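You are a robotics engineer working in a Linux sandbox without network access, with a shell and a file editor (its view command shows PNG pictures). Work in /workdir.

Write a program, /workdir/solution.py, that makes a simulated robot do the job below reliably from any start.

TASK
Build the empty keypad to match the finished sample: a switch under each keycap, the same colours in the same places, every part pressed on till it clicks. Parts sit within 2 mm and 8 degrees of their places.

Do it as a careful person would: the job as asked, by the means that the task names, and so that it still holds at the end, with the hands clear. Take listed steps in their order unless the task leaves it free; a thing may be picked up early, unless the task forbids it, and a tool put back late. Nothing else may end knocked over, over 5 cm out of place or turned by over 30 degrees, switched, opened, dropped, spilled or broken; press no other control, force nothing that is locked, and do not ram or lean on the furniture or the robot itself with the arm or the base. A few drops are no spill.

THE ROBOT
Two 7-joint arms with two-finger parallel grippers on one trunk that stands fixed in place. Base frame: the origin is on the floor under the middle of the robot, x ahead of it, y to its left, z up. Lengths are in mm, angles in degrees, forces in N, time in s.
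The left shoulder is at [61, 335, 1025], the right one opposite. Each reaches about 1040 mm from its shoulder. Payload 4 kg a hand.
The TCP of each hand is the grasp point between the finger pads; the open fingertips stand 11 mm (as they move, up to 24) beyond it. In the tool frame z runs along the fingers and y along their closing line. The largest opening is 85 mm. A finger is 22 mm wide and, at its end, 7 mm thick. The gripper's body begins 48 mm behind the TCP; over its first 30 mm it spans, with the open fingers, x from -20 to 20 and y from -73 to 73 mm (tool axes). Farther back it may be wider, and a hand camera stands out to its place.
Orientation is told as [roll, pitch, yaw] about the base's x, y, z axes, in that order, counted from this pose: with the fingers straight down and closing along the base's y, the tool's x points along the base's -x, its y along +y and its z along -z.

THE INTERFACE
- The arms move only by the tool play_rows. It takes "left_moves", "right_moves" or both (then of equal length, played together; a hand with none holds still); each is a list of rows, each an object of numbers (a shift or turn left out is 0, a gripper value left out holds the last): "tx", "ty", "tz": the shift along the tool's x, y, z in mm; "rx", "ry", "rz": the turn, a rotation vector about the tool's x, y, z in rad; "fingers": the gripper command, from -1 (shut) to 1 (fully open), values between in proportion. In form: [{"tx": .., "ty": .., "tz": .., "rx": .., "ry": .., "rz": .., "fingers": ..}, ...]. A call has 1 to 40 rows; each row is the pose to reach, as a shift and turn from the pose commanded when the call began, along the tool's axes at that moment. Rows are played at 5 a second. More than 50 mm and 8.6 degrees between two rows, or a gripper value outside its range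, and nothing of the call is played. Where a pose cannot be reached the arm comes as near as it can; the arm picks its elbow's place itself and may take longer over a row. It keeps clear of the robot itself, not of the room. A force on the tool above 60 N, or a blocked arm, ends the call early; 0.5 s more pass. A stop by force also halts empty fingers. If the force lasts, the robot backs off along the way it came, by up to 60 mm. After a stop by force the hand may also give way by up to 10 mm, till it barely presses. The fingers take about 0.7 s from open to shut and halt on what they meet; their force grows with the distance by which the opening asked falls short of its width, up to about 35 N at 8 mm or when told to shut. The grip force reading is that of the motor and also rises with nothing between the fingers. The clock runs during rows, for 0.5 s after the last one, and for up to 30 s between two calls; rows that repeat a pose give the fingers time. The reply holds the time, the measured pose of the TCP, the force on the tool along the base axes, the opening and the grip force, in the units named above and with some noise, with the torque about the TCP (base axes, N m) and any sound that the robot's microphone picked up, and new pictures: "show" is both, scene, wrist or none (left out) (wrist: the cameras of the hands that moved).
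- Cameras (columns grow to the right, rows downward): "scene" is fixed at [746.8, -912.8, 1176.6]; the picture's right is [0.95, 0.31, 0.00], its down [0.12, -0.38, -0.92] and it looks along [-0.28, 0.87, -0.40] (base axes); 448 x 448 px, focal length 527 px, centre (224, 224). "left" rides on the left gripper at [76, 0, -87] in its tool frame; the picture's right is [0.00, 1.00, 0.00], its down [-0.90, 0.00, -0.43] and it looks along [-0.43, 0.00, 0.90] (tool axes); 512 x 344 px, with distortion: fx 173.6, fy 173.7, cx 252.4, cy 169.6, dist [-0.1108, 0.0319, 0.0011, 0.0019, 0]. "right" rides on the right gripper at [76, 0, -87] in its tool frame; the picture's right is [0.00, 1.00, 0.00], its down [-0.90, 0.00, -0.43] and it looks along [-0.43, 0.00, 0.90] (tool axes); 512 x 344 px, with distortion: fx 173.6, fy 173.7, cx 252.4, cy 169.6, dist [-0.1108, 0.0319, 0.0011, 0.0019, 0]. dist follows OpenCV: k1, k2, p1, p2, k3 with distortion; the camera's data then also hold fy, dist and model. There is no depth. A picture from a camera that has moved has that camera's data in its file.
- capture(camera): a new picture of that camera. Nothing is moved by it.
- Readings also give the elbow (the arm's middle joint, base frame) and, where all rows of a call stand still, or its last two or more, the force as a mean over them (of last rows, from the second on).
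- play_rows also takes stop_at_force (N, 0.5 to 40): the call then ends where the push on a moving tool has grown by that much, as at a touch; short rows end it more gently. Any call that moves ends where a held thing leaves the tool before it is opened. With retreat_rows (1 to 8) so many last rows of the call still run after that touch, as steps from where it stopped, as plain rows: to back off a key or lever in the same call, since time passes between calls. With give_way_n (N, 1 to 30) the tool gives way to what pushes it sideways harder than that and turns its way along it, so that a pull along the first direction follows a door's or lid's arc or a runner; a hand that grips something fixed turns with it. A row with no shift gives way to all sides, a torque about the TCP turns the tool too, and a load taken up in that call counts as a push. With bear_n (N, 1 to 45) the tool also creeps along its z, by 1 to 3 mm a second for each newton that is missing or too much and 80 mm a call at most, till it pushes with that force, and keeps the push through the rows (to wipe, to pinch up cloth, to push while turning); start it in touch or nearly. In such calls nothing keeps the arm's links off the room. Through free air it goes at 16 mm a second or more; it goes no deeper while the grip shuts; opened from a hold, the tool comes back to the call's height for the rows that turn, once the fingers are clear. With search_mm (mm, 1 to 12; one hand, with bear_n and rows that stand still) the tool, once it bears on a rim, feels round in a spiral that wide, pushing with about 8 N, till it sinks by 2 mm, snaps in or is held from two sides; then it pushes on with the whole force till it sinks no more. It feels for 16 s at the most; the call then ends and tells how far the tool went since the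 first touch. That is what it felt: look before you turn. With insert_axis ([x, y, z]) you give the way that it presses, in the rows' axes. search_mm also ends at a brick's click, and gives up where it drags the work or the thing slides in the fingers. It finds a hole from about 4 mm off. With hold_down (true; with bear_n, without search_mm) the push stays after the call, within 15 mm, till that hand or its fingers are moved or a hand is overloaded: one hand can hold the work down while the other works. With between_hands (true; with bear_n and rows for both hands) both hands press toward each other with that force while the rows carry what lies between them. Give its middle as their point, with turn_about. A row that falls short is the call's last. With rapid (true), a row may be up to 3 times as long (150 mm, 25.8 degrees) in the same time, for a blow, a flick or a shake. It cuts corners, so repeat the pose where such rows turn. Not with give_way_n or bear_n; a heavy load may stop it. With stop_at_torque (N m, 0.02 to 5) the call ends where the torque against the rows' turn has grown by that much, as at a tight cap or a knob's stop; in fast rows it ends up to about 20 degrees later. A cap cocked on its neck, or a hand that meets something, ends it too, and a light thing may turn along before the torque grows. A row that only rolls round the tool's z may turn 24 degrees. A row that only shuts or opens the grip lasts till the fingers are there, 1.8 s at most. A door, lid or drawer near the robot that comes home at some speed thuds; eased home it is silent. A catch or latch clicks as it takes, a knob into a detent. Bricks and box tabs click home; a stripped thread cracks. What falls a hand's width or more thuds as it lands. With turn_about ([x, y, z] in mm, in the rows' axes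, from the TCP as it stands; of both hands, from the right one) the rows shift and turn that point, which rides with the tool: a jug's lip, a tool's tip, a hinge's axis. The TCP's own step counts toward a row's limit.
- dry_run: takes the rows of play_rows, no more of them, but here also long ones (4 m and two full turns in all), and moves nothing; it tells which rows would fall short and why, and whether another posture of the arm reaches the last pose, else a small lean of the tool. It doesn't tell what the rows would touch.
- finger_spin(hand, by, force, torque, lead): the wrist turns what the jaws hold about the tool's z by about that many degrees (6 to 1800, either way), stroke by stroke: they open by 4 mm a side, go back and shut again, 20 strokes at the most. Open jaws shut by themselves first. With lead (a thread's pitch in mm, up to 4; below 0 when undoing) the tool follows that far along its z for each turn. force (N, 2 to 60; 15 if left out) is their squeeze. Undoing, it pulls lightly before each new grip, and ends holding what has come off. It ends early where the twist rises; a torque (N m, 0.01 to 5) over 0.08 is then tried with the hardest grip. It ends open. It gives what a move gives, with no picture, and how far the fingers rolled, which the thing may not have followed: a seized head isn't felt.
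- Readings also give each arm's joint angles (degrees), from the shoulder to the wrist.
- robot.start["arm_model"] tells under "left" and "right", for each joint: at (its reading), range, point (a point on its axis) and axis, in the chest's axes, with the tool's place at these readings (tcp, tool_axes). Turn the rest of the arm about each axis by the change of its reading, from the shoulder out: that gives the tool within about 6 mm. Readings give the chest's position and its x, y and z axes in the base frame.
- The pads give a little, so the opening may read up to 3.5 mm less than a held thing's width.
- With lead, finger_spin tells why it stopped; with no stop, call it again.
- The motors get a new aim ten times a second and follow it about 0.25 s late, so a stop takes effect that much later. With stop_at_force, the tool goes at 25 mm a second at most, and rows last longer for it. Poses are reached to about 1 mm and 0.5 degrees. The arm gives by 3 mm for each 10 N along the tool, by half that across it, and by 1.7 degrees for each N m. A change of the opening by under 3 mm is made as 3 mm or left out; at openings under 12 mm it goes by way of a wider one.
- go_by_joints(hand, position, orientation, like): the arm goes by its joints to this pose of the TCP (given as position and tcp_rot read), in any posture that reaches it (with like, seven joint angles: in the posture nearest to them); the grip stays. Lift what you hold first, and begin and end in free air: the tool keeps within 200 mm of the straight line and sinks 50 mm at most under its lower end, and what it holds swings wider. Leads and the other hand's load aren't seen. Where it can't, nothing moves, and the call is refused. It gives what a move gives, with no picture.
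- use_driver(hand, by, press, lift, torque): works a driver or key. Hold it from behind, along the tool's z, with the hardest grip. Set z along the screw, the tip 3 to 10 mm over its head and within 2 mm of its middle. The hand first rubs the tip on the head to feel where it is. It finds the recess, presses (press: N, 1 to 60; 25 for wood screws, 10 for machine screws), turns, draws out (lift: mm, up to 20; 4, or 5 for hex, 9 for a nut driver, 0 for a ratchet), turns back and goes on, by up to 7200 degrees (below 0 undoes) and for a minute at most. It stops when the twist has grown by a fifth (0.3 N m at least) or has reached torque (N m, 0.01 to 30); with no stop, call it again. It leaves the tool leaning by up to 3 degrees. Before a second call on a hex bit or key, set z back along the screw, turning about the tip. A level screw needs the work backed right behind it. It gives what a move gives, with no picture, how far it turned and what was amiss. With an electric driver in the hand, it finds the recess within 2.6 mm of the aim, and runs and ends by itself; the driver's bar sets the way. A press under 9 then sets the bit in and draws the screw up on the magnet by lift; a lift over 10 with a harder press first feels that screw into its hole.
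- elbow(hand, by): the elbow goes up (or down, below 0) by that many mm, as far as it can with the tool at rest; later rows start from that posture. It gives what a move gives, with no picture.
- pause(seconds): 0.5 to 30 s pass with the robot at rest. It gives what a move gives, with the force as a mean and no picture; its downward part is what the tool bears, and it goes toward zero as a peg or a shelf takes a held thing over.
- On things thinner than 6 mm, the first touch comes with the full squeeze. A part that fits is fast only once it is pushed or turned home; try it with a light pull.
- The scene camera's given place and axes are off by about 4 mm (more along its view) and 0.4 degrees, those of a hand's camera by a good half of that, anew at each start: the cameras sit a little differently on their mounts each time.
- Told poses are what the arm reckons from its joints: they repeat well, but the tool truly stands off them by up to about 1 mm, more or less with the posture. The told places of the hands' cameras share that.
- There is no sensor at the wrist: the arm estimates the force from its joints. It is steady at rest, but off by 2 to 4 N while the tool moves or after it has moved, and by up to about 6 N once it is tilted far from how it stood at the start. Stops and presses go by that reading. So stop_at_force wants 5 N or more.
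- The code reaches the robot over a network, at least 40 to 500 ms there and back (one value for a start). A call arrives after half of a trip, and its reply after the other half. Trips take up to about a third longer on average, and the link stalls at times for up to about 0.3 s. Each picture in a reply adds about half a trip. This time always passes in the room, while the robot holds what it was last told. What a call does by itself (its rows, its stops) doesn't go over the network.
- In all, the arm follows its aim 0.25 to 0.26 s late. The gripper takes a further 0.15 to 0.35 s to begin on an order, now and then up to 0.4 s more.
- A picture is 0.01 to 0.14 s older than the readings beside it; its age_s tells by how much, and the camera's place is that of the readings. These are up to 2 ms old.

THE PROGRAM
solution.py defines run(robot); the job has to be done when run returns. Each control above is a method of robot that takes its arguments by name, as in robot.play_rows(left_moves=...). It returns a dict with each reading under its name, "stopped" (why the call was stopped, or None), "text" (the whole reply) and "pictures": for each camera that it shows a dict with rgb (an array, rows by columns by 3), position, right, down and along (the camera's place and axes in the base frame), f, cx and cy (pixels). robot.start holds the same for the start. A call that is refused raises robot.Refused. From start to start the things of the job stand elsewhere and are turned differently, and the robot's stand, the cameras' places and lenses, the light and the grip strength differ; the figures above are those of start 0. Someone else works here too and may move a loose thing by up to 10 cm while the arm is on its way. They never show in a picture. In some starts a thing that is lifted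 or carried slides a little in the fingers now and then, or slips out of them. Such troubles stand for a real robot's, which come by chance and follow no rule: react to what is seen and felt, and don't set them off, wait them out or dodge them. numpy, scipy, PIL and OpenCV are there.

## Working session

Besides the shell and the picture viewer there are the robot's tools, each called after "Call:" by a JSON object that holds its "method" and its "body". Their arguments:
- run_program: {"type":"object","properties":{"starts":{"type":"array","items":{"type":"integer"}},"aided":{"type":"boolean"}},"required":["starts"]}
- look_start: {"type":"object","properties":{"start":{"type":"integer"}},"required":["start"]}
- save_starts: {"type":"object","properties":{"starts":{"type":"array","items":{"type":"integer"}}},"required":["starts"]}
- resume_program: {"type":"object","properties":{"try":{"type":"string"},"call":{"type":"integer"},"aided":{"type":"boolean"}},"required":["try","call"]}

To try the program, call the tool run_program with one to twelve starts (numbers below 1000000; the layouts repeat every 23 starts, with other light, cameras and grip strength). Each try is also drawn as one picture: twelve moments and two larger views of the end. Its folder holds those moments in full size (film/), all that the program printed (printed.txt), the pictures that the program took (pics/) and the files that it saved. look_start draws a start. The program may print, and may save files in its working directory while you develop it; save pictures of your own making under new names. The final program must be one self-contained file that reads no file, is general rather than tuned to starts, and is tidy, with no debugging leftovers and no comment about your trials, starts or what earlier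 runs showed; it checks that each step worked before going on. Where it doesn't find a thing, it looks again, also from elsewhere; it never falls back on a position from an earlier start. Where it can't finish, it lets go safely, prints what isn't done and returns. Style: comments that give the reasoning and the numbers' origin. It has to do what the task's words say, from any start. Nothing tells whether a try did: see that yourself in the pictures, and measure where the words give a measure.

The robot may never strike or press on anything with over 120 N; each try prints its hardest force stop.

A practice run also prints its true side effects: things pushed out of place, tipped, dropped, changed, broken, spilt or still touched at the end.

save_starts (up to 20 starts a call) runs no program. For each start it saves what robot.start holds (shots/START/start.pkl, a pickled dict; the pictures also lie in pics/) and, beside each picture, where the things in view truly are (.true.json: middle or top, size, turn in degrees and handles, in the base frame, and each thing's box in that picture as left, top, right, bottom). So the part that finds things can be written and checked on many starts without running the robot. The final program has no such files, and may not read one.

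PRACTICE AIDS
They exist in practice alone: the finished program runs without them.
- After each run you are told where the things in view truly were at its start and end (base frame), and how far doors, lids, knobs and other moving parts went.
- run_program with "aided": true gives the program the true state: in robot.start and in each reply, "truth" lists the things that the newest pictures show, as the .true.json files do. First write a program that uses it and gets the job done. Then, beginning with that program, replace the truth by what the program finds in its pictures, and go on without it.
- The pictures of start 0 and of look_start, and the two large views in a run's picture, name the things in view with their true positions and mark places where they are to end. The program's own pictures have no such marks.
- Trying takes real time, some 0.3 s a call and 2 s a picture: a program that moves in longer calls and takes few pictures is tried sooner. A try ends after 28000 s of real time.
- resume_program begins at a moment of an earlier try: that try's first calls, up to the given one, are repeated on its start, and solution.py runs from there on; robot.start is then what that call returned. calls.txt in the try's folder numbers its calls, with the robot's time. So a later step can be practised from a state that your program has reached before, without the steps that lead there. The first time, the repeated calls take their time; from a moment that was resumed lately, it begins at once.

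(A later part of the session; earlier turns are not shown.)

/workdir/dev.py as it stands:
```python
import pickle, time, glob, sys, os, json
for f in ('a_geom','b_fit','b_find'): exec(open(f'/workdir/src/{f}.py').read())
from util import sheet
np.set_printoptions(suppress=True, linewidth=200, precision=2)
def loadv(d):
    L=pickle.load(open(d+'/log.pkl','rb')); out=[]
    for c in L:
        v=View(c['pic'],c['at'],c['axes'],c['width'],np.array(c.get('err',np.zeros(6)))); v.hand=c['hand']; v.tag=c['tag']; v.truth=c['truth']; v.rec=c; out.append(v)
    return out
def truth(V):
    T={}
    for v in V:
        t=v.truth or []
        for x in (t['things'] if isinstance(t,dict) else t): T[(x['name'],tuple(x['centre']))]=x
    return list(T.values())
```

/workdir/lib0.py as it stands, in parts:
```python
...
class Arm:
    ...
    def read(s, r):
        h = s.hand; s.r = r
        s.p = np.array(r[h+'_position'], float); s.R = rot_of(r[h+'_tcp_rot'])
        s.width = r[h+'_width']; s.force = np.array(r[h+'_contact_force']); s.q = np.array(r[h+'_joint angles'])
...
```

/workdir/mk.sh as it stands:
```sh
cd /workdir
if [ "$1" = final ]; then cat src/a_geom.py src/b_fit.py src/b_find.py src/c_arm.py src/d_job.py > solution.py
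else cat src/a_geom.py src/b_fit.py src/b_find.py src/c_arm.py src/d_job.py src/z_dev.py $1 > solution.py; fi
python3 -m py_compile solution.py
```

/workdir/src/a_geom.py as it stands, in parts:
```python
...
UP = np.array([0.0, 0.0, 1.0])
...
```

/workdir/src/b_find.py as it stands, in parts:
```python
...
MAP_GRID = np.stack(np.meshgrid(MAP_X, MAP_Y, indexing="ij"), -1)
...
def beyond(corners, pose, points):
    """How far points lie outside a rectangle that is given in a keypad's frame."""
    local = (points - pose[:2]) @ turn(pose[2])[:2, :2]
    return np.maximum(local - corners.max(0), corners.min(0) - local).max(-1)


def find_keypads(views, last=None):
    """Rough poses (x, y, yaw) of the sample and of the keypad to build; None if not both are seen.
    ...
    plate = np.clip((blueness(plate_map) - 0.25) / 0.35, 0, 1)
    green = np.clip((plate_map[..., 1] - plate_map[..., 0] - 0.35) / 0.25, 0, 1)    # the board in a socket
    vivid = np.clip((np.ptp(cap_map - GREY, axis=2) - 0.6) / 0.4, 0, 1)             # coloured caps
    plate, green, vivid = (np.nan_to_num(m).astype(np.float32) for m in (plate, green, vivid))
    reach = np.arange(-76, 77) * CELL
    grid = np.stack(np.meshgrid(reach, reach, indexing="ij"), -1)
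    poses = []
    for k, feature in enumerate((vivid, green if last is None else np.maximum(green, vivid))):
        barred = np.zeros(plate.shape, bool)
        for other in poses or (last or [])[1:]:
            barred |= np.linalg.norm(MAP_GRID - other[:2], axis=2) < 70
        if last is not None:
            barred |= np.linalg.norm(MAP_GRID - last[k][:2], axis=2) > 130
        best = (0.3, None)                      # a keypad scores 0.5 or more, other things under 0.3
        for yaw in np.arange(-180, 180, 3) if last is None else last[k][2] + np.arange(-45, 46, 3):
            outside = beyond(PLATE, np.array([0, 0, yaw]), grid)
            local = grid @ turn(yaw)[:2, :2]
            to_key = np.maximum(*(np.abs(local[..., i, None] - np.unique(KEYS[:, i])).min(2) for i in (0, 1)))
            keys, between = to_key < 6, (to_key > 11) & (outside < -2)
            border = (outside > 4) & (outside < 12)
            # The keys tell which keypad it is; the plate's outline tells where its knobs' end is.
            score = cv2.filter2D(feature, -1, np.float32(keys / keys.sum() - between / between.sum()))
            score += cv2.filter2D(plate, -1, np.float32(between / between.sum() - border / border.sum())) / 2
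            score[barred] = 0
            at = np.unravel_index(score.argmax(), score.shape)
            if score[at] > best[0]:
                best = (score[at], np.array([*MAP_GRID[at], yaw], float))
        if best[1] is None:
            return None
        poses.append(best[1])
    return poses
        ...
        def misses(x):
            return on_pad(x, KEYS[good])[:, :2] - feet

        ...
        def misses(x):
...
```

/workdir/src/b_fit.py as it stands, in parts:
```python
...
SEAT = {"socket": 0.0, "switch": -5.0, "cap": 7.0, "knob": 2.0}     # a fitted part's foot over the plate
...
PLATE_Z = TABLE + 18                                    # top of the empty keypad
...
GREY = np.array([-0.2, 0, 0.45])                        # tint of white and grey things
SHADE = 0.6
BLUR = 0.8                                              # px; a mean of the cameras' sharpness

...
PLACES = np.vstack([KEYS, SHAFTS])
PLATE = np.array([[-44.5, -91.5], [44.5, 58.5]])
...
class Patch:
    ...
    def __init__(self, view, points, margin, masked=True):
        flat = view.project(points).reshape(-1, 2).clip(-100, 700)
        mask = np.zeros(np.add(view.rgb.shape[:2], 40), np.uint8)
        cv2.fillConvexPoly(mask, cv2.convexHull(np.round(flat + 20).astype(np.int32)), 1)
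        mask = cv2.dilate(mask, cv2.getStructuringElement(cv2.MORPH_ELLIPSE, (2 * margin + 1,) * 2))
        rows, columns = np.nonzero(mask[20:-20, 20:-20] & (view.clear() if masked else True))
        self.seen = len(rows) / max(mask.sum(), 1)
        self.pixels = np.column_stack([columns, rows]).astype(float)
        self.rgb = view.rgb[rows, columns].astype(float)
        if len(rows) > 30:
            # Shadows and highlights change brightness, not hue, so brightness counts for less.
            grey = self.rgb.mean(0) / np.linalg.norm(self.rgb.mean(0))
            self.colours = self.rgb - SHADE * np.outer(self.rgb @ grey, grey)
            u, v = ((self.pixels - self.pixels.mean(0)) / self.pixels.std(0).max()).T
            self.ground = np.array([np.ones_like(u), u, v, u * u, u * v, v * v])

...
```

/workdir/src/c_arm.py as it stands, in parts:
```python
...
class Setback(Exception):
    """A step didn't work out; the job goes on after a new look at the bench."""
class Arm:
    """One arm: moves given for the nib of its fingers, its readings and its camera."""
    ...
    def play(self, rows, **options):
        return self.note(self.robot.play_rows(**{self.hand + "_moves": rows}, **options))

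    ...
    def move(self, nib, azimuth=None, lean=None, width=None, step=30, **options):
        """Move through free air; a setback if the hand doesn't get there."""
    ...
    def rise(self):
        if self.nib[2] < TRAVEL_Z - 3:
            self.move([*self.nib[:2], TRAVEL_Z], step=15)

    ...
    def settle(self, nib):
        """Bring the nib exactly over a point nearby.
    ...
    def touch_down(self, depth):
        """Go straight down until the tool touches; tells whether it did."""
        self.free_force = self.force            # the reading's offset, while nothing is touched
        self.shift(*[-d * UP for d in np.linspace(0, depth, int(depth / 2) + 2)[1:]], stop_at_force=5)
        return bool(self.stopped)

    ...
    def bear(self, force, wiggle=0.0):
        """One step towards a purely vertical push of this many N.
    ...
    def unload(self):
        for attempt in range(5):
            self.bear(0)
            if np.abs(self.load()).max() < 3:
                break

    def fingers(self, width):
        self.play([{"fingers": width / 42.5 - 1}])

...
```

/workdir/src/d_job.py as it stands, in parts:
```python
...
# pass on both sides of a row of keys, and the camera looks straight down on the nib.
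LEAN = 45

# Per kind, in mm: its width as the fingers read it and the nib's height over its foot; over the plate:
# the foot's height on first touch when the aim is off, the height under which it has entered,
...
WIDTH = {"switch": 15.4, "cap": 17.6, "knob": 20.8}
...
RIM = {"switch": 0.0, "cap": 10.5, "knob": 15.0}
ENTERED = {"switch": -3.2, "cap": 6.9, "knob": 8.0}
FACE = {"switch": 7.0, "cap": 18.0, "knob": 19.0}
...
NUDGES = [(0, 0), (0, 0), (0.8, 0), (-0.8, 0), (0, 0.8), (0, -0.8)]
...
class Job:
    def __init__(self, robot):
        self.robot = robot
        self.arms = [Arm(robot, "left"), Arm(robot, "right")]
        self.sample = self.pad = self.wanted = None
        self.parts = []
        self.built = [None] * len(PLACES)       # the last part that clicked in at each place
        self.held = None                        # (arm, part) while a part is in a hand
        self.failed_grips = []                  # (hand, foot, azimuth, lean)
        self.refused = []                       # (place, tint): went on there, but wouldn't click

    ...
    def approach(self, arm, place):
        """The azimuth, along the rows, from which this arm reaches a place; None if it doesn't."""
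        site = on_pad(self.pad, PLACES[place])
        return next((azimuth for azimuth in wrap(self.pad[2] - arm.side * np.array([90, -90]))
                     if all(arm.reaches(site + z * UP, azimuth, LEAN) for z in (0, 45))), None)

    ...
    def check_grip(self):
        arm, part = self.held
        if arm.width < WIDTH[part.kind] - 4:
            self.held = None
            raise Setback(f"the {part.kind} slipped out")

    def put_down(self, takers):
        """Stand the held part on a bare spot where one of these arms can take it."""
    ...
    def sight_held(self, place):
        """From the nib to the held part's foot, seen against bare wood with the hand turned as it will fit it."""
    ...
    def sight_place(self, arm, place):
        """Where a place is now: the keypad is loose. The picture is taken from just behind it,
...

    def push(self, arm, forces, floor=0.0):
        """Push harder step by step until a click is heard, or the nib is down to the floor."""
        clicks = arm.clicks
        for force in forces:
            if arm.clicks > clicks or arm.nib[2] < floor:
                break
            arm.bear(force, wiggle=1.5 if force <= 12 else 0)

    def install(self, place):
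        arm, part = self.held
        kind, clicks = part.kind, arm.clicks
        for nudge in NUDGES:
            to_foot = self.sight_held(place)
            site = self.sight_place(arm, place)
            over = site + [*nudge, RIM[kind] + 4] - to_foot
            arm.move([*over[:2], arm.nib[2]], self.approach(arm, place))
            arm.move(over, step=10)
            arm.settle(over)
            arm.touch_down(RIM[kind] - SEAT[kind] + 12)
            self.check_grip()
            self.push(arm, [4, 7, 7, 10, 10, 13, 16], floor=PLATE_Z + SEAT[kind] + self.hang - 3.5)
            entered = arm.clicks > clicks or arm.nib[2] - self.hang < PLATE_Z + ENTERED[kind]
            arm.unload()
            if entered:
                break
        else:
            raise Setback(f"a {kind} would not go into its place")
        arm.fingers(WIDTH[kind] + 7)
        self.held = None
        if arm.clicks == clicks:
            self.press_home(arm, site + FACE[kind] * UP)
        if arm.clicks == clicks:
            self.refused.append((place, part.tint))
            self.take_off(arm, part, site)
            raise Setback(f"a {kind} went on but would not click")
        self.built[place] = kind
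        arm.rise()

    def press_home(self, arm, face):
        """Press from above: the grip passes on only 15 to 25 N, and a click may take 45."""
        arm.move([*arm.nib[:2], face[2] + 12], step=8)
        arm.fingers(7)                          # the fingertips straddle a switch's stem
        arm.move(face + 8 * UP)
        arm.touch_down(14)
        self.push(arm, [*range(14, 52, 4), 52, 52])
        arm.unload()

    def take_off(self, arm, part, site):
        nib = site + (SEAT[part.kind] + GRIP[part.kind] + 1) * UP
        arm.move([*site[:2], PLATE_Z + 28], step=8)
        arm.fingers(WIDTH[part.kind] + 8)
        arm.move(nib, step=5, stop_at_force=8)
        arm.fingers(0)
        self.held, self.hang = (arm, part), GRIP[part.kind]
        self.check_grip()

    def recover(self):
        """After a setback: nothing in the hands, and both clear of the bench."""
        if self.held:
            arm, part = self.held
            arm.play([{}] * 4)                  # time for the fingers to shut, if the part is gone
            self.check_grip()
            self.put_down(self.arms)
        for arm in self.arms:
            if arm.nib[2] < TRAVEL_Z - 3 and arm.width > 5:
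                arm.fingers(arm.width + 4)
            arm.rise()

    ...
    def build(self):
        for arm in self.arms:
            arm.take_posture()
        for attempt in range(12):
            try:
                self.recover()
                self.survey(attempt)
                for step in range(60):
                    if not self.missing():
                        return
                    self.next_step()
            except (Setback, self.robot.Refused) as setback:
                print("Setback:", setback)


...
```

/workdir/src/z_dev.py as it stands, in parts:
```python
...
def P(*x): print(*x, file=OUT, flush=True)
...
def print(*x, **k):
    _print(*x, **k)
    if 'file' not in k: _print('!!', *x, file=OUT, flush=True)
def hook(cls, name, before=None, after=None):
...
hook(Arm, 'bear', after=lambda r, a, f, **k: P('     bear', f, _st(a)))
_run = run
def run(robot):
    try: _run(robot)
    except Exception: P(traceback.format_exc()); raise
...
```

```bash
cd /workdir; python3 - <<'EOF'
p='/workdir/src/b_fit.py'; s=open(p).read()
s=s.replace('SHADE = 0.6\n','').replace('self.rgb - SHADE *','self.rgb - 0.7 *')
open(p,'w').write(s)
p='/workdir/src/b_find.py'; s=open(p).read()
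s=s.replace('''        barred = np.zeros(plate.shape, bool)
        for other in poses or (last or [])[1:]:
            barred |= np.linalg.norm(MAP_GRID - other[:2], axis=2) < 70
        if last is not None:
            barred |= np.linalg.norm(MAP_GRID - last[k][:2], axis=2) > 130
''','''        own = np.ones(plate.shape, np.float32)
        for other in poses or (last or [])[1:]:
            own[beyond(PLATE, other, MAP_GRID) < 5] = 0
        barred = np.linalg.norm(MAP_GRID - last[k][:2], axis=2) > 130 if last else own == 0
''').replace('cv2.filter2D(feature, -1','cv2.filter2D(feature * own, -1').replace('cv2.filter2D(plate, -1','cv2.filter2D(plate * own, -1')
open(p,'w').write(s)
p='/workdir/src/d_job.py'; s=open(p).read()
a=s.index('    def push(self'); b=s.index('    def take_off')
s=s[:a]+'''    def install(self, place):
        arm, part = self.held
        kind, clicks = part.kind, arm.clicks
        to_foot = self.sight_held(place)
        site = self.sight_place(arm, place)
        over = site + [*NUDGES[self.misses[place] % len(NUDGES)], RIM[kind] + 4] - to_foot
        arm.move([*over[:2], arm.nib[2]], self.approach(arm, place))
        arm.move(over, step=10)
        arm.settle(over)
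        arm.touch_down(RIM[kind] - SEAT[kind] + 12)
        self.check_grip()

        def foot():
            return arm.nib[2] - self.hang - PLATE_Z

        for force in (5, 8, 8, 11, 14):         # a light push and a wiggle ease it down the lead-in
            if foot() > SEAT[kind] + 2.3 - (kind == "cap") and arm.clicks == clicks:
                arm.bear(force, wiggle=1.5)
        entered = foot() < ENTERED[kind]
        for force in (14, 20, 26):
            if entered and foot() > SEAT[kind] - 1.5 and arm.clicks == clicks:     # lower: it slides in the grip
                arm.bear(force)
        arm.unload()
        if not entered and arm.clicks == clicks:
            # It missed, or has shifted in the fingers; a new grip sets both right.
            self.misses[place] += 1
            self.put_down([arm])
            return
        arm.fingers(WIDTH[kind] + 7)
        self.held = None
        if arm.clicks == clicks:
            self.press_home(arm, site + FACE[kind] * UP)
        if arm.clicks == clicks:
            self.refused.append((place, part.tint))
            self.take_off(arm, part, site)
            raise Setback(f"a {kind} went on but would not click")
        self.built[place] = kind
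        arm.rise()

    def press_home(self, arm, face):
        """Press from above: the grip passes on only 15 to 25 N, and a click may take 45."""
        clicks = arm.clicks
        arm.move([*arm.nib[:2], face[2] + 12], step=8)
        arm.fingers(7)                          # the fingertips straddle a switch's stem
        arm.move(face + 8 * UP)
        arm.touch_down(14)
        for force in (18, 28, 36, 44, 51, 51):
            if arm.clicks == clicks:
                arm.bear(force)
        arm.unload()

'''+s[b:]
s=s.replace('"cap": 6.9, "knob": 8.0','"cap": 8.9, "knob": 8.0')
s=s.replace('''        self.refused = []  ''','''        self.misses = [0] * len(PLACES)
        self.refused = []  ''')
s=s.replace('''        if self.held:
            arm, part = self.held
            arm.play([{}] * 4)                  # time for the fingers to shut, if the part is gone
            self.check_grip()
            self.put_down(self.arms)
''','''        if self.held:
            arm, part = self.held
            if arm.width > WIDTH[part.kind] - 4:
                self.put_down(self.arms)
            self.held = None
''')
s=s.replace("for attempt in range(12):\n            try:","for attempt in range(ROUNDS):\n            try:").replace("LEAN = 45\n","LEAN = 45\nROUNDS = 12\n")
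open(p,'w').write(s)
p='/workdir/src/z_dev.py'; s=open(p).read()
s=s.replace('''_run = run
def run(robot):
''','''ROUNDS = 5
TIMES = {'look': [0, 0], 'move': [0, 0], 'sim': [0, 0]}
_play = Arm.play
def _timed(self, rows, **o):
    t = _time.time(); r = _play(self, rows, **o); e = TIMES['look' if 'show' in o else 'move']; e[0] += 1; e[1] += _time.time() - t
    return r
Arm.play = _timed
T0 = _time.time()
hook(Job, 'next_step', before=lambda j: P('  time wall %.0f cpu %.0f sim %.0f' % (_time.time()-T0, _time.process_time(), max(a.reply['time_s'] for a in j.arms)), [(k, v[0], round(v[1])) for k, v in TIMES.items()]))
_run = run
def run(robot):
''')
open(p,'w').write(s)
EOF
sh mk.sh; cat > t_k.py <<'EOF'
from dev import *
V=loadv('runs/013_start0'); S=[i for i,v in enumerate(V) if v.tag=='survey']
for n in range(1,len(S)//12):
    W=[V[i] for i in S[12*n:12*n+12]]; print(n,W[0].rec['pad'],find_keypads(W,[np.array([688.5,-223,0]),W[0].rec['pad']+[30,50,0]*np.array(W[0].rec['pad'][1]>-100)]))
EOF
export OMP_NUM_THREADS=1; python3 t_k.py
```

```text
1 [699.09 -39.65   0.43] [array([ 690. , -222.5,    0. ]), array([697.5 , -38.  ,   0.43])]
2 [697.03 -40.82  -0.03] [array([ 688.5, -224. ,    0. ]), array([696.  , -41.  ,  -0.03])]
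3 [694.72 -43.82   1.99] [array([ 688.5, -222.5,    0. ]), array([696.  , -45.5 ,   1.99])]
4 [693.08 -45.68   1.05] [array([ 688.5, -224. ,    0. ]), array([694.5 , -45.5 ,   1.05])]
5 [692.25 -44.38   1.4 ] [array([ 688.5, -222.5,    0. ]), array([693. , -47. ,  -1.6])]
6 [691.44 -43.52   1.53] [array([ 690. , -222.5,    0. ]), array([691.5 , -44.  ,   1.53])]
7 [ 690.   -144.5    -1.47] [array([ 688.5, -255.5,    6. ]), array([690.  , -42.5 ,  -1.47])]
8 [688.27 -43.81   3.42] [array([ 688.5, -222.5,    0. ]), array([690.  , -44.  ,   3.42])]
9 [689.51 -45.82   3.47] [array([ 690. , -222.5,    0. ]), array([688.5 , -48.5 ,   3.47])]
10 [ 691.5  -146.     -2.53] None
```

Call:
{"method": "run_program", "body": {"starts": [1,2,3,4], "aided": true}}

```text
start 1: the program ran to its end; ended at 895 s after 451 calls; force stops 0; side effects: none; picture: runs/014_start1/film.png
truly, at the start (base frame, mm): key switch middle [597.0, 156.0, 758.0], turned -122.0 degrees; key switch middle [631.0, 6.0, 758.0], turned 96.0 degrees; key switch middle [631.0, 69.0, 758.0], turned 115.0 degrees; key switch middle [545.0, 87.0, 758.0], turned 85.0 degrees; key switch middle [668.0, 320.0, 758.0], turned 151.0 degrees; key switch middle [704.0, 113.0, 758.0], turned -40.0 degrees; key switch middle [626.0, -62.0, 758.0], turned -30.0 degrees; key switch middle [674.0, 53.0, 758.0], turned -152.0 degrees; green keycap middle [743.0, 77.0, 756.0], turned 88.0 degrees; white keycap middle [633.0, -173.0, 756.0], turned -48.0 degrees; red keycap middle [578.0, -116.0, 756.0], turned 174.0 degrees; blue keycap middle [535.0, -381.0, 756.0], turned -104.0 degrees; orange keycap middle [611.0, -298.0, 756.0], turned -167.0 degrees; purple keycap middle [653.0,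 -425.0, 756.0], turned -31.0 degrees; yellow keycap middle [569.0, -285.0, 756.0], turned -29.0 degrees; black keycap middle [531.0, -10.0, 756.0], turned -87.0 degrees
truly, at the end (base frame, mm): key switch middle [720.0, -55.0, 771.0], turned 179.0 degrees; key switch middle [720.0, -80.0, 771.0], turned -1.0 degrees; key switch middle [679.0, -5.0, 771.0], turned 89.0 degrees; key switch middle [678.0, -55.0, 771.0], turned -1.0 degrees; key switch middle [678.0, -30.0, 771.0], turned 89.0 degrees; key switch middle [721.0, -5.0, 771.0], turned -91.0 degrees; key switch middle [629.0, -70.0, 758.0], turned -50.0 degrees; key switch middle [720.0, -30.0, 771.0], turned 179.0 degrees; green keycap middle [743.0, 77.0, 756.0], turned 88.0 degrees; white keycap middle [633.0, -173.0, 756.0], turned -48.0 degrees; red keycap middle [578.0, -116.0, 756.0], turned 174.0 degrees; blue keycap middle [535.0, -381.0, 756.0], turned -104.0 degrees; orange keycap middle [611.0, -298.0, 756.0], turned -167.0 degrees; purple keycap middle [610.0, -44.0, 756.0], turned -90.0 degrees; yellow keycap middle [569.0, -285.0, 756.0], turned -29.0 degrees; black keycap middle [611.0, 41.0, 756.0], turned 180.0 degrees
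Setback: the left hand didn't get to [624. -80. 812.]: stopped in row 5 (left hand): the held thing left the tool; the commanded pose is now the measured one
Setback: the right hand didn't get to [586. -74. 755.]: stopped in row 6 (right hand): the force on the tool changed by as much as was asked; the commanded pose now lies on the row's line, as far along as the tool got
Setback: a cap went on but would not click
Setback: a cap went on but would not click
Setback: a knob is no longer where it was
Not done: switch 8, cap 1, cap 2, cap 3, cap 4, cap 5, cap 6, cap 7, knob 9

start 2: the program ran to its end; ended at 1001 s after 471 calls; force stops 0; side effects: none; picture: runs/014_start2/film.png
truly, at the start (base frame, mm): key switch middle [737.0, 200.0, 758.0], turned 113.0 degrees; key switch middle [588.0, -67.0, 758.0], turned 1.0 degrees; key switch middle [595.0, 178.0, 758.0], turned -152.0 degrees; key switch middle [630.0, -56.0, 758.0], turned -67.0 degrees; key switch middle [613.0, 47.0, 758.0], turned 90.0 degrees; key switch middle [784.0, 260.0, 758.0], turned -172.0 degrees; key switch middle [740.0, 150.0, 758.0], turned -61.0 degrees; key switch middle [780.0, 77.0, 758.0], turned 33.0 degrees; green keycap middle [592.0, -130.0, 756.0], turned -101.0 degrees; white keycap middle [567.0, -459.0, 756.0], turned 129.0 degrees; red keycap middle [590.0, -300.0, 756.0], turned -171.0 degrees; blue keycap middle [783.0, -270.0, 756.0], turned -34.0 degrees; orange keycap middle [596.0, -255.0, 756.0], turned -167.0 degrees; purple keycap middle [659.0, -117.0, 756.0], turned -38.0 degrees; yellow keycap middle [682.0, 2.0, 756.0], turned -15.0 degrees; black keycap middle [779.0, 16.0, 756.0], turned 0.0 degrees
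truly, at the end (base frame, mm): key switch middle [730.0, -58.0, 771.0], turned -180.0 degrees; key switch middle [730.0, -83.0, 771.0], turned 0.0 degrees; key switch middle [730.0, -108.0, 771.0], turned 90.0 degrees; key switch middle [730.0, -133.0, 771.0], turned -90.0 degrees; green keycap middle [772.0, -58.0, 780.0], turned -90.0 degrees; white keycap middle [772.0, -83.0, 780.0], turned 179.0 degrees; red keycap middle [772.0, -108.0, 780.0], turned 180.0 degrees; blue keycap middle [772.0, -133.0, 780.0], turned 90.0 degrees; orange keycap middle [730.0, -58.0, 780.0], turned 179.0 degrees; purple keycap middle [730.0, -83.0, 780.0], turned 0.0 degrees; yellow keycap middle [730.0, -108.0, 780.0], turned 90.0 degrees; black keycap middle [730.0, -133.0, 780.0], turned 90.0 degrees; gold knob middle [772.0, -166.0, 779.0], turned -165.0 degrees; silver knob middle [730.0, -166.0, 779.0], turned 25.0 degrees; sample keypad middle [762.0, -390.0, 771.0], turned -102.0 degrees
Setback: a switch is no longer where it was
Done: every part clicked into its place.

start 3: the program ran to its end; ended at 941 s after 554 calls; force stops 0; side effects: none; picture: runs/014_start3/film.png
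truly, at the start (base frame, mm): key switch middle [691.0, 147.0, 758.0], turned 114.0 degrees; key switch middle [794.0, 146.0, 758.0], turned -43.0 degrees; key switch middle [625.0, 220.0, 758.0], turned -61.0 degrees; key switch middle [732.0, 394.0, 758.0], turned -75.0 degrees; key switch middle [639.0, 158.0, 758.0], turned -69.0 degrees; key switch middle [641.0, 289.0, 758.0], turned -147.0 degrees; key switch middle [724.0, 196.0, 758.0], turned -159.0 degrees; key switch middle [650.0, 324.0, 758.0], turned 80.0 degrees; green keycap middle [667.0, -9.0, 756.0], turned -120.0 degrees; white keycap middle [643.0, 58.0, 756.0], turned 30.0 degrees; red keycap middle [632.0, -267.0, 756.0], turned -136.0 degrees; blue keycap middle [664.0, -121.0, 756.0], turned -167.0 degrees; orange keycap middle [581.0, -259.0, 756.0], turned -108.0 degrees; purple keycap middle [738.0, -124.0, 756.0], turned 140.0 degrees; yellow keycap middle [581.0, -125.0, 756.0], turned -46.0 degrees; black keycap middle [610.0, -191.0, 756.0], turned -101.0 degrees
truly, at the end (base frame, mm): key switch middle [724.0, -30.0, 771.0], turned -90.0 degrees; key switch middle [724.0, 20.0, 771.0], turned 89.0 degrees; green keycap middle [766.0, 45.0, 780.0], turned 179.0 degrees; white keycap middle [766.0, 20.0, 780.0], turned 0.0 degrees; red keycap middle [766.0, -5.0, 780.0], turned 180.0 degrees; blue keycap middle [766.0, -30.0, 780.0], turned 89.0 degrees; orange keycap middle [724.0, 45.0, 780.0], turned 179.0 degrees; purple keycap middle [724.0, 20.0, 780.0], turned -91.0 degrees; yellow keycap middle [724.0, -5.0, 780.0], turned -90.0 degrees; black keycap middle [724.0, -30.0, 780.0], turned 180.0 degrees; gold knob middle [765.0, -63.0, 779.0], turned 46.0 degrees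; silver knob middle [723.0, -63.0, 779.0], turned -116.0 degrees; sample keypad middle [731.0, -247.0, 771.0], turned -83.0 degrees
Setback: the fingers shut to 0.0 mm on a switch
Done: every part clicked into its place.

start 4: the program ran to its end; ended at 920 s after 470 calls; force stops 0; side effects: none; picture: runs/014_start4/film.png
truly, at the start (base frame, mm): key switch middle [638.0, 296.0, 758.0], turned 37.0 degrees; key switch middle [652.0, 231.0, 758.0], turned 51.0 degrees; key switch middle [717.0, 339.0, 758.0], turned 9.0 degrees; key switch middle [674.0, 276.0, 758.0], turned 163.0 degrees; key switch middle [569.0, 195.0, 758.0], turned -1.0 degrees; key switch middle [556.0, 321.0, 758.0], turned -127.0 degrees; key switch middle [662.0, 470.0, 758.0], turned 18.0 degrees; key switch middle [563.0, 254.0, 758.0], turned 135.0 degrees; green keycap middle [595.0, -203.0, 756.0], turned 104.0 degrees; white keycap middle [685.0, -266.0, 756.0], turned -27.0 degrees; red keycap middle [583.0, -263.0, 756.0], turned 145.0 degrees; blue keycap middle [620.0, 35.0, 756.0], turned 37.0 degrees; orange keycap middle [625.0, -50.0, 756.0], turned -72.0 degrees; purple keycap middle [561.0, -150.0, 756.0], turned -79.0 degrees; yellow keycap middle [610.0, 99.0, 756.0], turned -94.0 degrees; black keycap middle [534.0, -24.0, 756.0], turned 121.0 degrees
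truly, at the end (base frame, mm): key switch middle [677.0, 71.0, 771.0], turned -90.0 degrees; red keycap middle [719.0, 96.0, 780.0], turned 90.0 degrees; blue keycap middle [719.0, 71.0, 780.0], turned 0.0 degrees; orange keycap middle [677.0, 146.0, 780.0], turned 180.0 degrees; purple keycap middle [677.0, 121.0, 780.0], turned -89.0 degrees; black keycap middle [677.0, 71.0, 780.0], turned 90.0 degrees; gold knob middle [719.0, 38.0, 779.0], turned 9.0 degrees; silver knob middle [677.0, 38.0, 779.0], turned -12.0 degrees
Done: every part clicked into its place.
```

```bash
cd /workdir; for d in runs/014_*; do echo $d; grep "time wall" $d/exp.txt | tail -1; grep "^!!\|Traceback" $d/exp.txt | cut -c1-170; done
```

```text
runs/014_start1
  time wall 1682 cpu 171 sim 856 [('look', 98, 187), ('move', 338, 1244), ('sim', 0, 0)]
!! Setback: the left hand didn't get to [624. -80. 812.]: stopped in row 5 (left hand): the held thing left the tool; the commanded pose is now the measured one
!! Setback: the right hand didn't get to [586. -74. 755.]: stopped in row 6 (right hand): the force on the tool changed by as much as was asked; the commanded pose now li
!! Setback: a cap went on but would not click
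!! Setback: a cap went on but would not click
!! Setback: a knob is no longer where it was
!! Not done: switch 8, cap 1, cap 2, cap 3, cap 4, cap 5, cap 6, cap 7, knob 9
runs/014_start2
  time wall 1920 cpu 74 sim 954 [('look', 82, 212), ('move', 360, 1576), ('sim', 0, 0)]
!! Setback: a switch is no longer where it was
!! Done: every part clicked into its place.
runs/014_start3
  time wall 1871 cpu 81 sim 899 [('look', 86, 175), ('move', 437, 1560), ('sim', 0, 0)]
!! Setback: the fingers shut to 0.0 mm on a switch
!! Done: every part clicked into its place.
runs/014_start4
  time wall 1832 cpu 55 sim 867 [('look', 72, 183), ('move', 368, 1550), ('sim', 0, 0)]
!! Done: every part clicked into its place.
```

```bash
cd /workdir; ls; ls runs; wc -l src/*; cat runs/014_start1/exp.txt | head -150
```

```text
__pycache__
dev.py
fit0.py
g.npy
lib0.py
main.py
mk.sh
pics
runs
shots
solution.py
src
start0
t_dim.py
t_f.py
t_h.py
t_i.py
t_k.py
t_kin.py
t_m.py
t_mask.py
t_mos.py
t_pad.py
t_pad2.py
t_s.py
util.py
v
002_start1
003_start0
004_start0
005_start0
006_start0
007_start0
007_start2
007_start3
008_start0
009_start0
010_start0
011_start0
012_start0
013_start0
014_start1
014_start2
014_start3
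014_start4
  136 src/a_geom.py
  221 src/b_find.py
  190 src/b_fit.py
  152 src/c_arm.py
  367 src/d_job.py
   65 src/z_dev.py
 1131 total
survey 0 pad [700.04 -43.77  -0.09] sample [ 727.5 -246.5    6. ] err [array([0.82, 1.53, 0.  , 0.09, 0.06, 0.02]), array([-1.01,  2.08,  1.01, -0.11,  0.42, -0.45])] call 42
   switch (627,-62 0.11) (705,113 0.11) (668,319 0.14) (674,53 0.10) (631,69 0.12) (545,87 0.14) (598,156 0.15) (631,6 0.12)
   cap (535,-381 0.06) (579,-117 0.07) (653,-426 0.08) (531,-10 0.06) (611,-299 0.08) (743,77 0.07) (633,-173 0.09) (569,-286 0.11) (777,584 0.41) (679,-365 0.45) (744,490 0.46)
   knob (572,19 0.35) (586,-74 0.16)
  time wall 194 cpu 43 sim 103 [('look', 18, 29), ('move', 20, 75), ('sim', 0, 0)]
pick switch [704.62 113.25] 50 left cost 1 az -40 lean 45 open 27 call 42 pic 18
   picked True [ 0.43 -0.03] 0.07 w 15.1 hang 6.3
   held [0.52 0.54 0.  ] 0.19
   place 0 pad [701.33 -44.22  -0.01] (7, 0, '0.07')
    touch [-0.3  0.3 -3.7] F[-0. -2.  2.]
     bear 14 [-0.4 -0.1 -4. ] F[-1. -0. 11.]
     bear 20 [-0.4 -0.2 -4.1] F[-4.  2. 19.]
      [call 63 t=163] ['heard: snap'] [721.38  -7.37 768.97] 15.1
     bear 26 [-0.4 -0.1 -5.4] F[-1.  2. 23.]
     bear 0 [-0.7 -0.1 -5.7] F[ 2. -1.  4.]
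     bear 0 [-0.7 -0.1 -5.7] F[ 2. -2.  0.]
  time wall 295 cpu 44 sim 168 [('look', 21, 35), ('move', 42, 168), ('sim', 0, 0)]
pick switch [631.02  68.79] 24 left cost 2 az -66 lean 45 open 27 call 67 pic 21
   picked True [ 0.72 -0.33] 0.10 w 15.1 hang 7.0
   held [ 0.71 -0.87 -0.  ] 0.22
   place 1 pad [700.65 -43.79  -0.05] (7, 0, '0.13')
    touch [-0.1 -0.4 -3.6] F[ 1. -1.  2.]
     bear 14 [ 0.  -0.5 -3.8] F[ 0. -0. 11.]
     bear 20 [ 0.1 -0.8 -3.8] F[-3.  2. 19.]
      [call 85 t=193] ['heard: snap'] [678.83  -6.15 770.2 ] 15.1
     bear 26 [-0.1 -0.7 -4.8] F[-1.  2. 23.]
     bear 0 [-0.3 -0.7 -4.8] F[ 2. -3.  1.]
     bear 0 [-0.3 -0.8 -4.8] F[-0. -1.  2.]
  time wall 356 cpu 45 sim 198 [('look', 24, 42), ('move', 61, 222), ('sim', 0, 0)]
pick switch [674.43  52.67] 28 left cost 1 az -62 lean 45 open 27 call 89 pic 24
   picked True [ 1.14 -0.07] 0.11 w 15.1 hang 6.9
   held [0.69 0.15 0.  ] 0.23
   place 2 pad [700.43 -43.78   0.28] (5, 0, '0.07')
    touch [ 0.4 -0.4 -3.7] F[1. 0. 2.]
     bear 14 [ 0.4 -0.4 -4. ] F[ 1.  0. 11.]
      [call 109 t=224] ['heard: snap'] [720.79 -31.5  770.  ] 15.1
     bear 20 [ 0.1 -0.2 -4.9] F[-2.  2. 18.]
     bear 0 [ 0.2 -0.3 -4.9] F[ 2. -1.  4.]
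     bear 0 [ 0.6  0.1 -4.8] F[-1. -0. -1.]
  time wall 420 cpu 45 sim 230 [('look', 27, 49), ('move', 82, 279), ('sim', 0, 0)]
pick switch [668.29 319.36] 61 left cost 2 az -29 lean 45 open 27 call 113 pic 27
   picked True [0.27 0.59] 0.07 w 15.1 hang 6.8
   held [0.57 0.13 0.  ] 0.20
   place 3 pad [701.21 -42.98  -0.11] (5, 0, '0.11')
    touch [ 0.  -0.1 -3.7] F[1. 1. 1.]
     bear 14 [-0.  -0.3 -3.8] F[-1.  0. 11.]
     bear 20 [-0.1 -0.3 -3.9] F[-3.  1. 19.]
     bear 26 [-0.1 -0.3 -4.2] F[-4.  2. 26.]
     bear 0 [-0.6  0.2 -3.9] F[ 1. -1.  3.]
     bear 0 [-0.6  0.3 -3.9] F[ 1. -2.  0.]
    touch [ 0.7 -0.1  8.3] F[1. 1. 1.]
     bear 18 [ 0.8 -0.4  7.8] F[ 1.  1. 13.]
      [call 143 t=274] ['heard: snap'] [680.95 -30.69 774.61] 6.7
     bear 28 [ 0.7 -0.2  6.6] F[-0.  3. 25.]
     bear 0 [ 0.6 -0.   7.1] F[ 1. -0.  3.]
     bear 0 [0.6 0.4 7.1] F[0. 0. 1.]
  time wall 518 cpu 46 sim 278 [('look', 30, 56), ('move', 112, 369), ('sim', 0, 0)]
pick switch [597.54 155.51] 58 left cost 2 az -32 lean 45 open 27 call 146 pic 30
   picked True [ 0.27 -0.  ] 0.08 w 15.1 hang 7.0
   held [0.47 0.14 0.  ] 0.23
   place 4 pad [701.4  -43.18  -0.07] (4, 0, '0.15')
    touch [ 0.3  0.  -0.7] F[ 2.  0. -0.]
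     bear 5 [-0.   0.2 -3.6] F[ 0. -0.  3.]
     bear 14 [-0.   0.2 -3.7] F[-1.  0. 10.]
      [call 166 t=309] ['heard: snap'] [721.81 -56.12 770.15] 15.1
     bear 20 [-0.1 -0.3 -4.9] F[-2.  1. 19.]
     bear 0 [-0.1 -0.4 -4.9] F[ 1. -1.  3.]
     bear 0 [-0.1 -0.2 -4.9] F[ 0.  0. -1.]
  time wall 590 cpu 47 sim 314 [('look', 33, 62), ('move', 133, 435), ('sim', 0, 0)]
pick switch [544.87  86.91] 84 left cost 4 az -6 lean 45 open 27 call 170 pic 33
   picked True [0.2  0.05] 0.06 w 15.1 hang 6.3
   held [ 0.5 -0.1  0. ] 0.19
   place 5 pad [701.42 -42.95  -0.1 ] (4, 0, '0.13')
    touch [ 0.3  0.5 -0.4] F[-0.  1.  1.]
     bear 5 [-0.3  0.4 -3.3] F[ 0. -0.  0.]
     bear 14 [-0.2 -0.1 -3.5] F[-1.  0. 11.]
      [call 189 t=346] ['heard: snap'] [679.58 -55.04 769.52] 15.1
     bear 20 [-0.3  0.3 -4.7] F[-4.  2. 19.]
     bear 0 [-0.4  0.2 -4.7] F[ 2. -2.  2.]
  time wall 664 cpu 47 sim 350 [('look', 36, 68), ('move', 152, 502), ('sim', 0, 0)]
pick switch [630.83   5.88] 5 left cost 5 az 5 lean 45 open 27 call 192 pic 36
   picked True [-0.22  0.04] 0.07 w 15.1 hang 7.1
   held [ 0.41 -0.36 -0.  ] 0.19
   place 6 pad [701.53 -42.51  -0.13] (3, 0, '0.15')
    touch [ 0.1  0.1 -0.8] F[-2.  0.  1.]
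     bear 5 [-0.7 -0.2 -3.6] F[-0. -1. -0.]
     bear 14 [-0.3 -0.2 -3.8] F[-1.  1. 10.]
      [call 211 t=382] ['heard: snap'] [721.5  -79.84 770.32] 15.1
     bear 20 [-0.5 -0.1 -4.8] F[-3.  2. 16.]
     bear 0 [-0.5 -0.2 -4.8] F[ 1. -2.  4.]
     bear 0 [-0.5 -0.2 -4.8] F[ 0. -2.  1.]
  time wall 743 cpu 48 sim 387 [('look', 39, 75), ('move', 172, 573), ('sim', 0, 0)]
pick switch [626.64 -62.13] -30 left cost 10 az -30 lean 45 open 27 call 215 pic 39
   picked True [0.67 0.21] 0.06 w 15.1 hang 6.7
      [call 222 t=398] ['stopped in row 5 (left hand): the held thing left the tool; the commanded pose is now the measured one'] [627.53 -68.31 812.22] 0.0
!! Setback: the left hand didn't get to [624. -80. 812.]: stopped in row 5 (left hand): the held thing left the tool; the commanded pose is now the measured one
survey 1 pad [700.5  -42.5   -0.13] sample [ 730.5 -272.     6. ] err [array([0.82, 1.53, 0.  , 0.09, 0.06, 0.02]), array([-1.01,  2.08,  1.01, -0.11,  0.42, -0.45])] call 248
   switch 
   cap (535,-381 0.06) (579,-116 0.08) (653,-426 0.07) (611,-298 0.07) (743,77 0.06) (634,-173 0.16) (569,-285 0.13) (532,-10 0.08) (572,20 0.40) (774,588 0.47)
   knob (586,-74 0.24) (714,562 0.49) (665,-124 0.48)
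  time wall 865 cpu 78 sim 448 [('look', 52, 98), ('move', 191, 631), ('sim', 0, 0)]
pick knob [586.38 -73.68] -0 right cost 2 az 75 lean 45 open 33 call 248 pic 52
!! Setback: the right hand didn't get to [586. -74. 755.]: stopped in row 6 (right hand): the force on the tool changed by as much as was asked; the commanded pose now lies on the row's line, as far along as the tool got
survey 2 pad [700.5  -41.    -0.13] sample [ 730.5 -272.     6. ] err [array([0.82, 1.53, 0.  , 0.09, 0.06, 0.02]), array([-1.01,  2.08,  1.01, -0.11,  0.42, -0.45])] call 282
   switch 
   cap (611,-298 0.09) (579,-117 0.06) (654,-426 0.05) (569,-285 0.13) (531,-10 0.08) (634,-173 0.09) (743,77 0.08) (535,-381 0.06) (866,-127 0.48) (745,441 0.48)
   knob (572,19 0.22) (586,-74 0.15)
  time wall 1024 cpu 114 sim 536 [('look', 65, 122), ('move', 210, 725), ('sim', 0, 0)]
pick knob [586.   -73.92] 4 right cost 1 az 64 lean 45 open 33 call 282 pic 65
   picked True [0.64 0.25] 0.13 w 20.9 hang 5.0
   held [-0.01  0.57  0.  ] 0.14
   place 9 pad [700.54 -40.98   0.01] (8, 0, '0.17')
    touch [ 0.2 -0.1 13.3] F[-1. -0. -0.]
     bear 5 [-1.4 -0.4  8.9] F[-0. -0.  0.]
     bear 8 [-2.5 -0.9  4.1] F[2. 1. 2.]
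     bear 14 [-2.2 -0.8  3.9] F[ 0.  0. 13.]
      [call 302 t=597] ['heard: snap'] [ 677.58 -112.41  775.4 ] 20.9
     bear 20 [-2.  -0.8  2.4] F[-0. -0. 17.]
     bear 0 [-2.  -0.9  2.3] F[ 1.  1. -0.]
  time wall 1150 cpu 115 sim 600 [('look', 68, 129), ('move', 230, 844), ('sim', 0, 0)]
pick cap [ 653.61 -425.84] 60 right cost 1 az 60 lean 45 open 30 call 305 pic 68
   picked True [-0.26  0.99] 0.10 w 17.5 hang 2.8
   held [-0.06  0.35  0.  ] 0.19
   place 5 pad [700.04 -41.61  -0.78] (5, 0, '0.07')
    touch [ 0.4 -0.3  8.7] F[-0.  0.  0.]
     bear 5 [-0.9 -0.8  6.2] F[-1.  1.  4.]
     bear 14 [-0.8 -0.6  5.9] F[-2. -1. 14.]
     bear 20 [-0.9 -0.5  5.8] F[-1. -1. 20.]
     bear 26 [-0.9 -0.5  5.6] F[-1. -0. 24.]
     bear 0 [-1.1 -0.5  5.7] F[1. 1. 1.]
    touch [-0.3  0.5 18.6] F[0. 1. 3.]
     bear 18 [-0.3  0.9 17.9] F[-1.  1. 16.]
     bear 28 [-0.3  1.1 17.8] F[-1. -1. 27.]
     bear 36 [-0.4  1.2 17.7] F[-2. -1. 36.]
     bear 44 [-0.3  1.2 17.6] F[-2. -0. 44.]
     bear 51 [-0.4  0.9 17.7] F[-2.  1. 50.]
     bear 51 [-0.3  0.9 17.7] F[-2. -0. 52.]
     bear 0 [-2.6  2.1 18.5] F[0. 0. 4.]
     bear 0 [-2.   2.6 20.5] F[0. 1. 1.]
!! Setback: a cap went on but would not click
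    touch [-67.5  10.7 -17.1] F[-2.  0.  2.]
   put down [612. -44. 750.]
survey 3 pad [699.   -42.5   -0.78] sample [ 730.5 -272.     6. ] err [array([0.82, 1.53, 0.  , 0.09, 0.06, 0.02]), array([-1.01,  2.08,  1.01, -0.11,  0.42, -0.45])] call 377
   switch 
   cap (611,-44 0.07) (535,-381 0.06) (531,-10 0.07) (743,77 0.08) (579,-117 0.07) (611,-299 0.11) (633,-173 0.10) (569,-286 0.11) (743,490 0.46) (861,-131 0.43)
   knob (572,19 0.35)
  time wall 1404 cpu 142 sim 715 [('look', 83, 158), ('move', 285, 1036), ('sim', 0, 0)]
pick cap [531.35 -10.23] 3 right cost 4 az 93 lean 45 open 30 call 377 pic 83
   picked True [0.46 1.09] 0.06 w 17.5 hang 1.9
   held [ 0.19 -0.26  0.  ] 0.08
```

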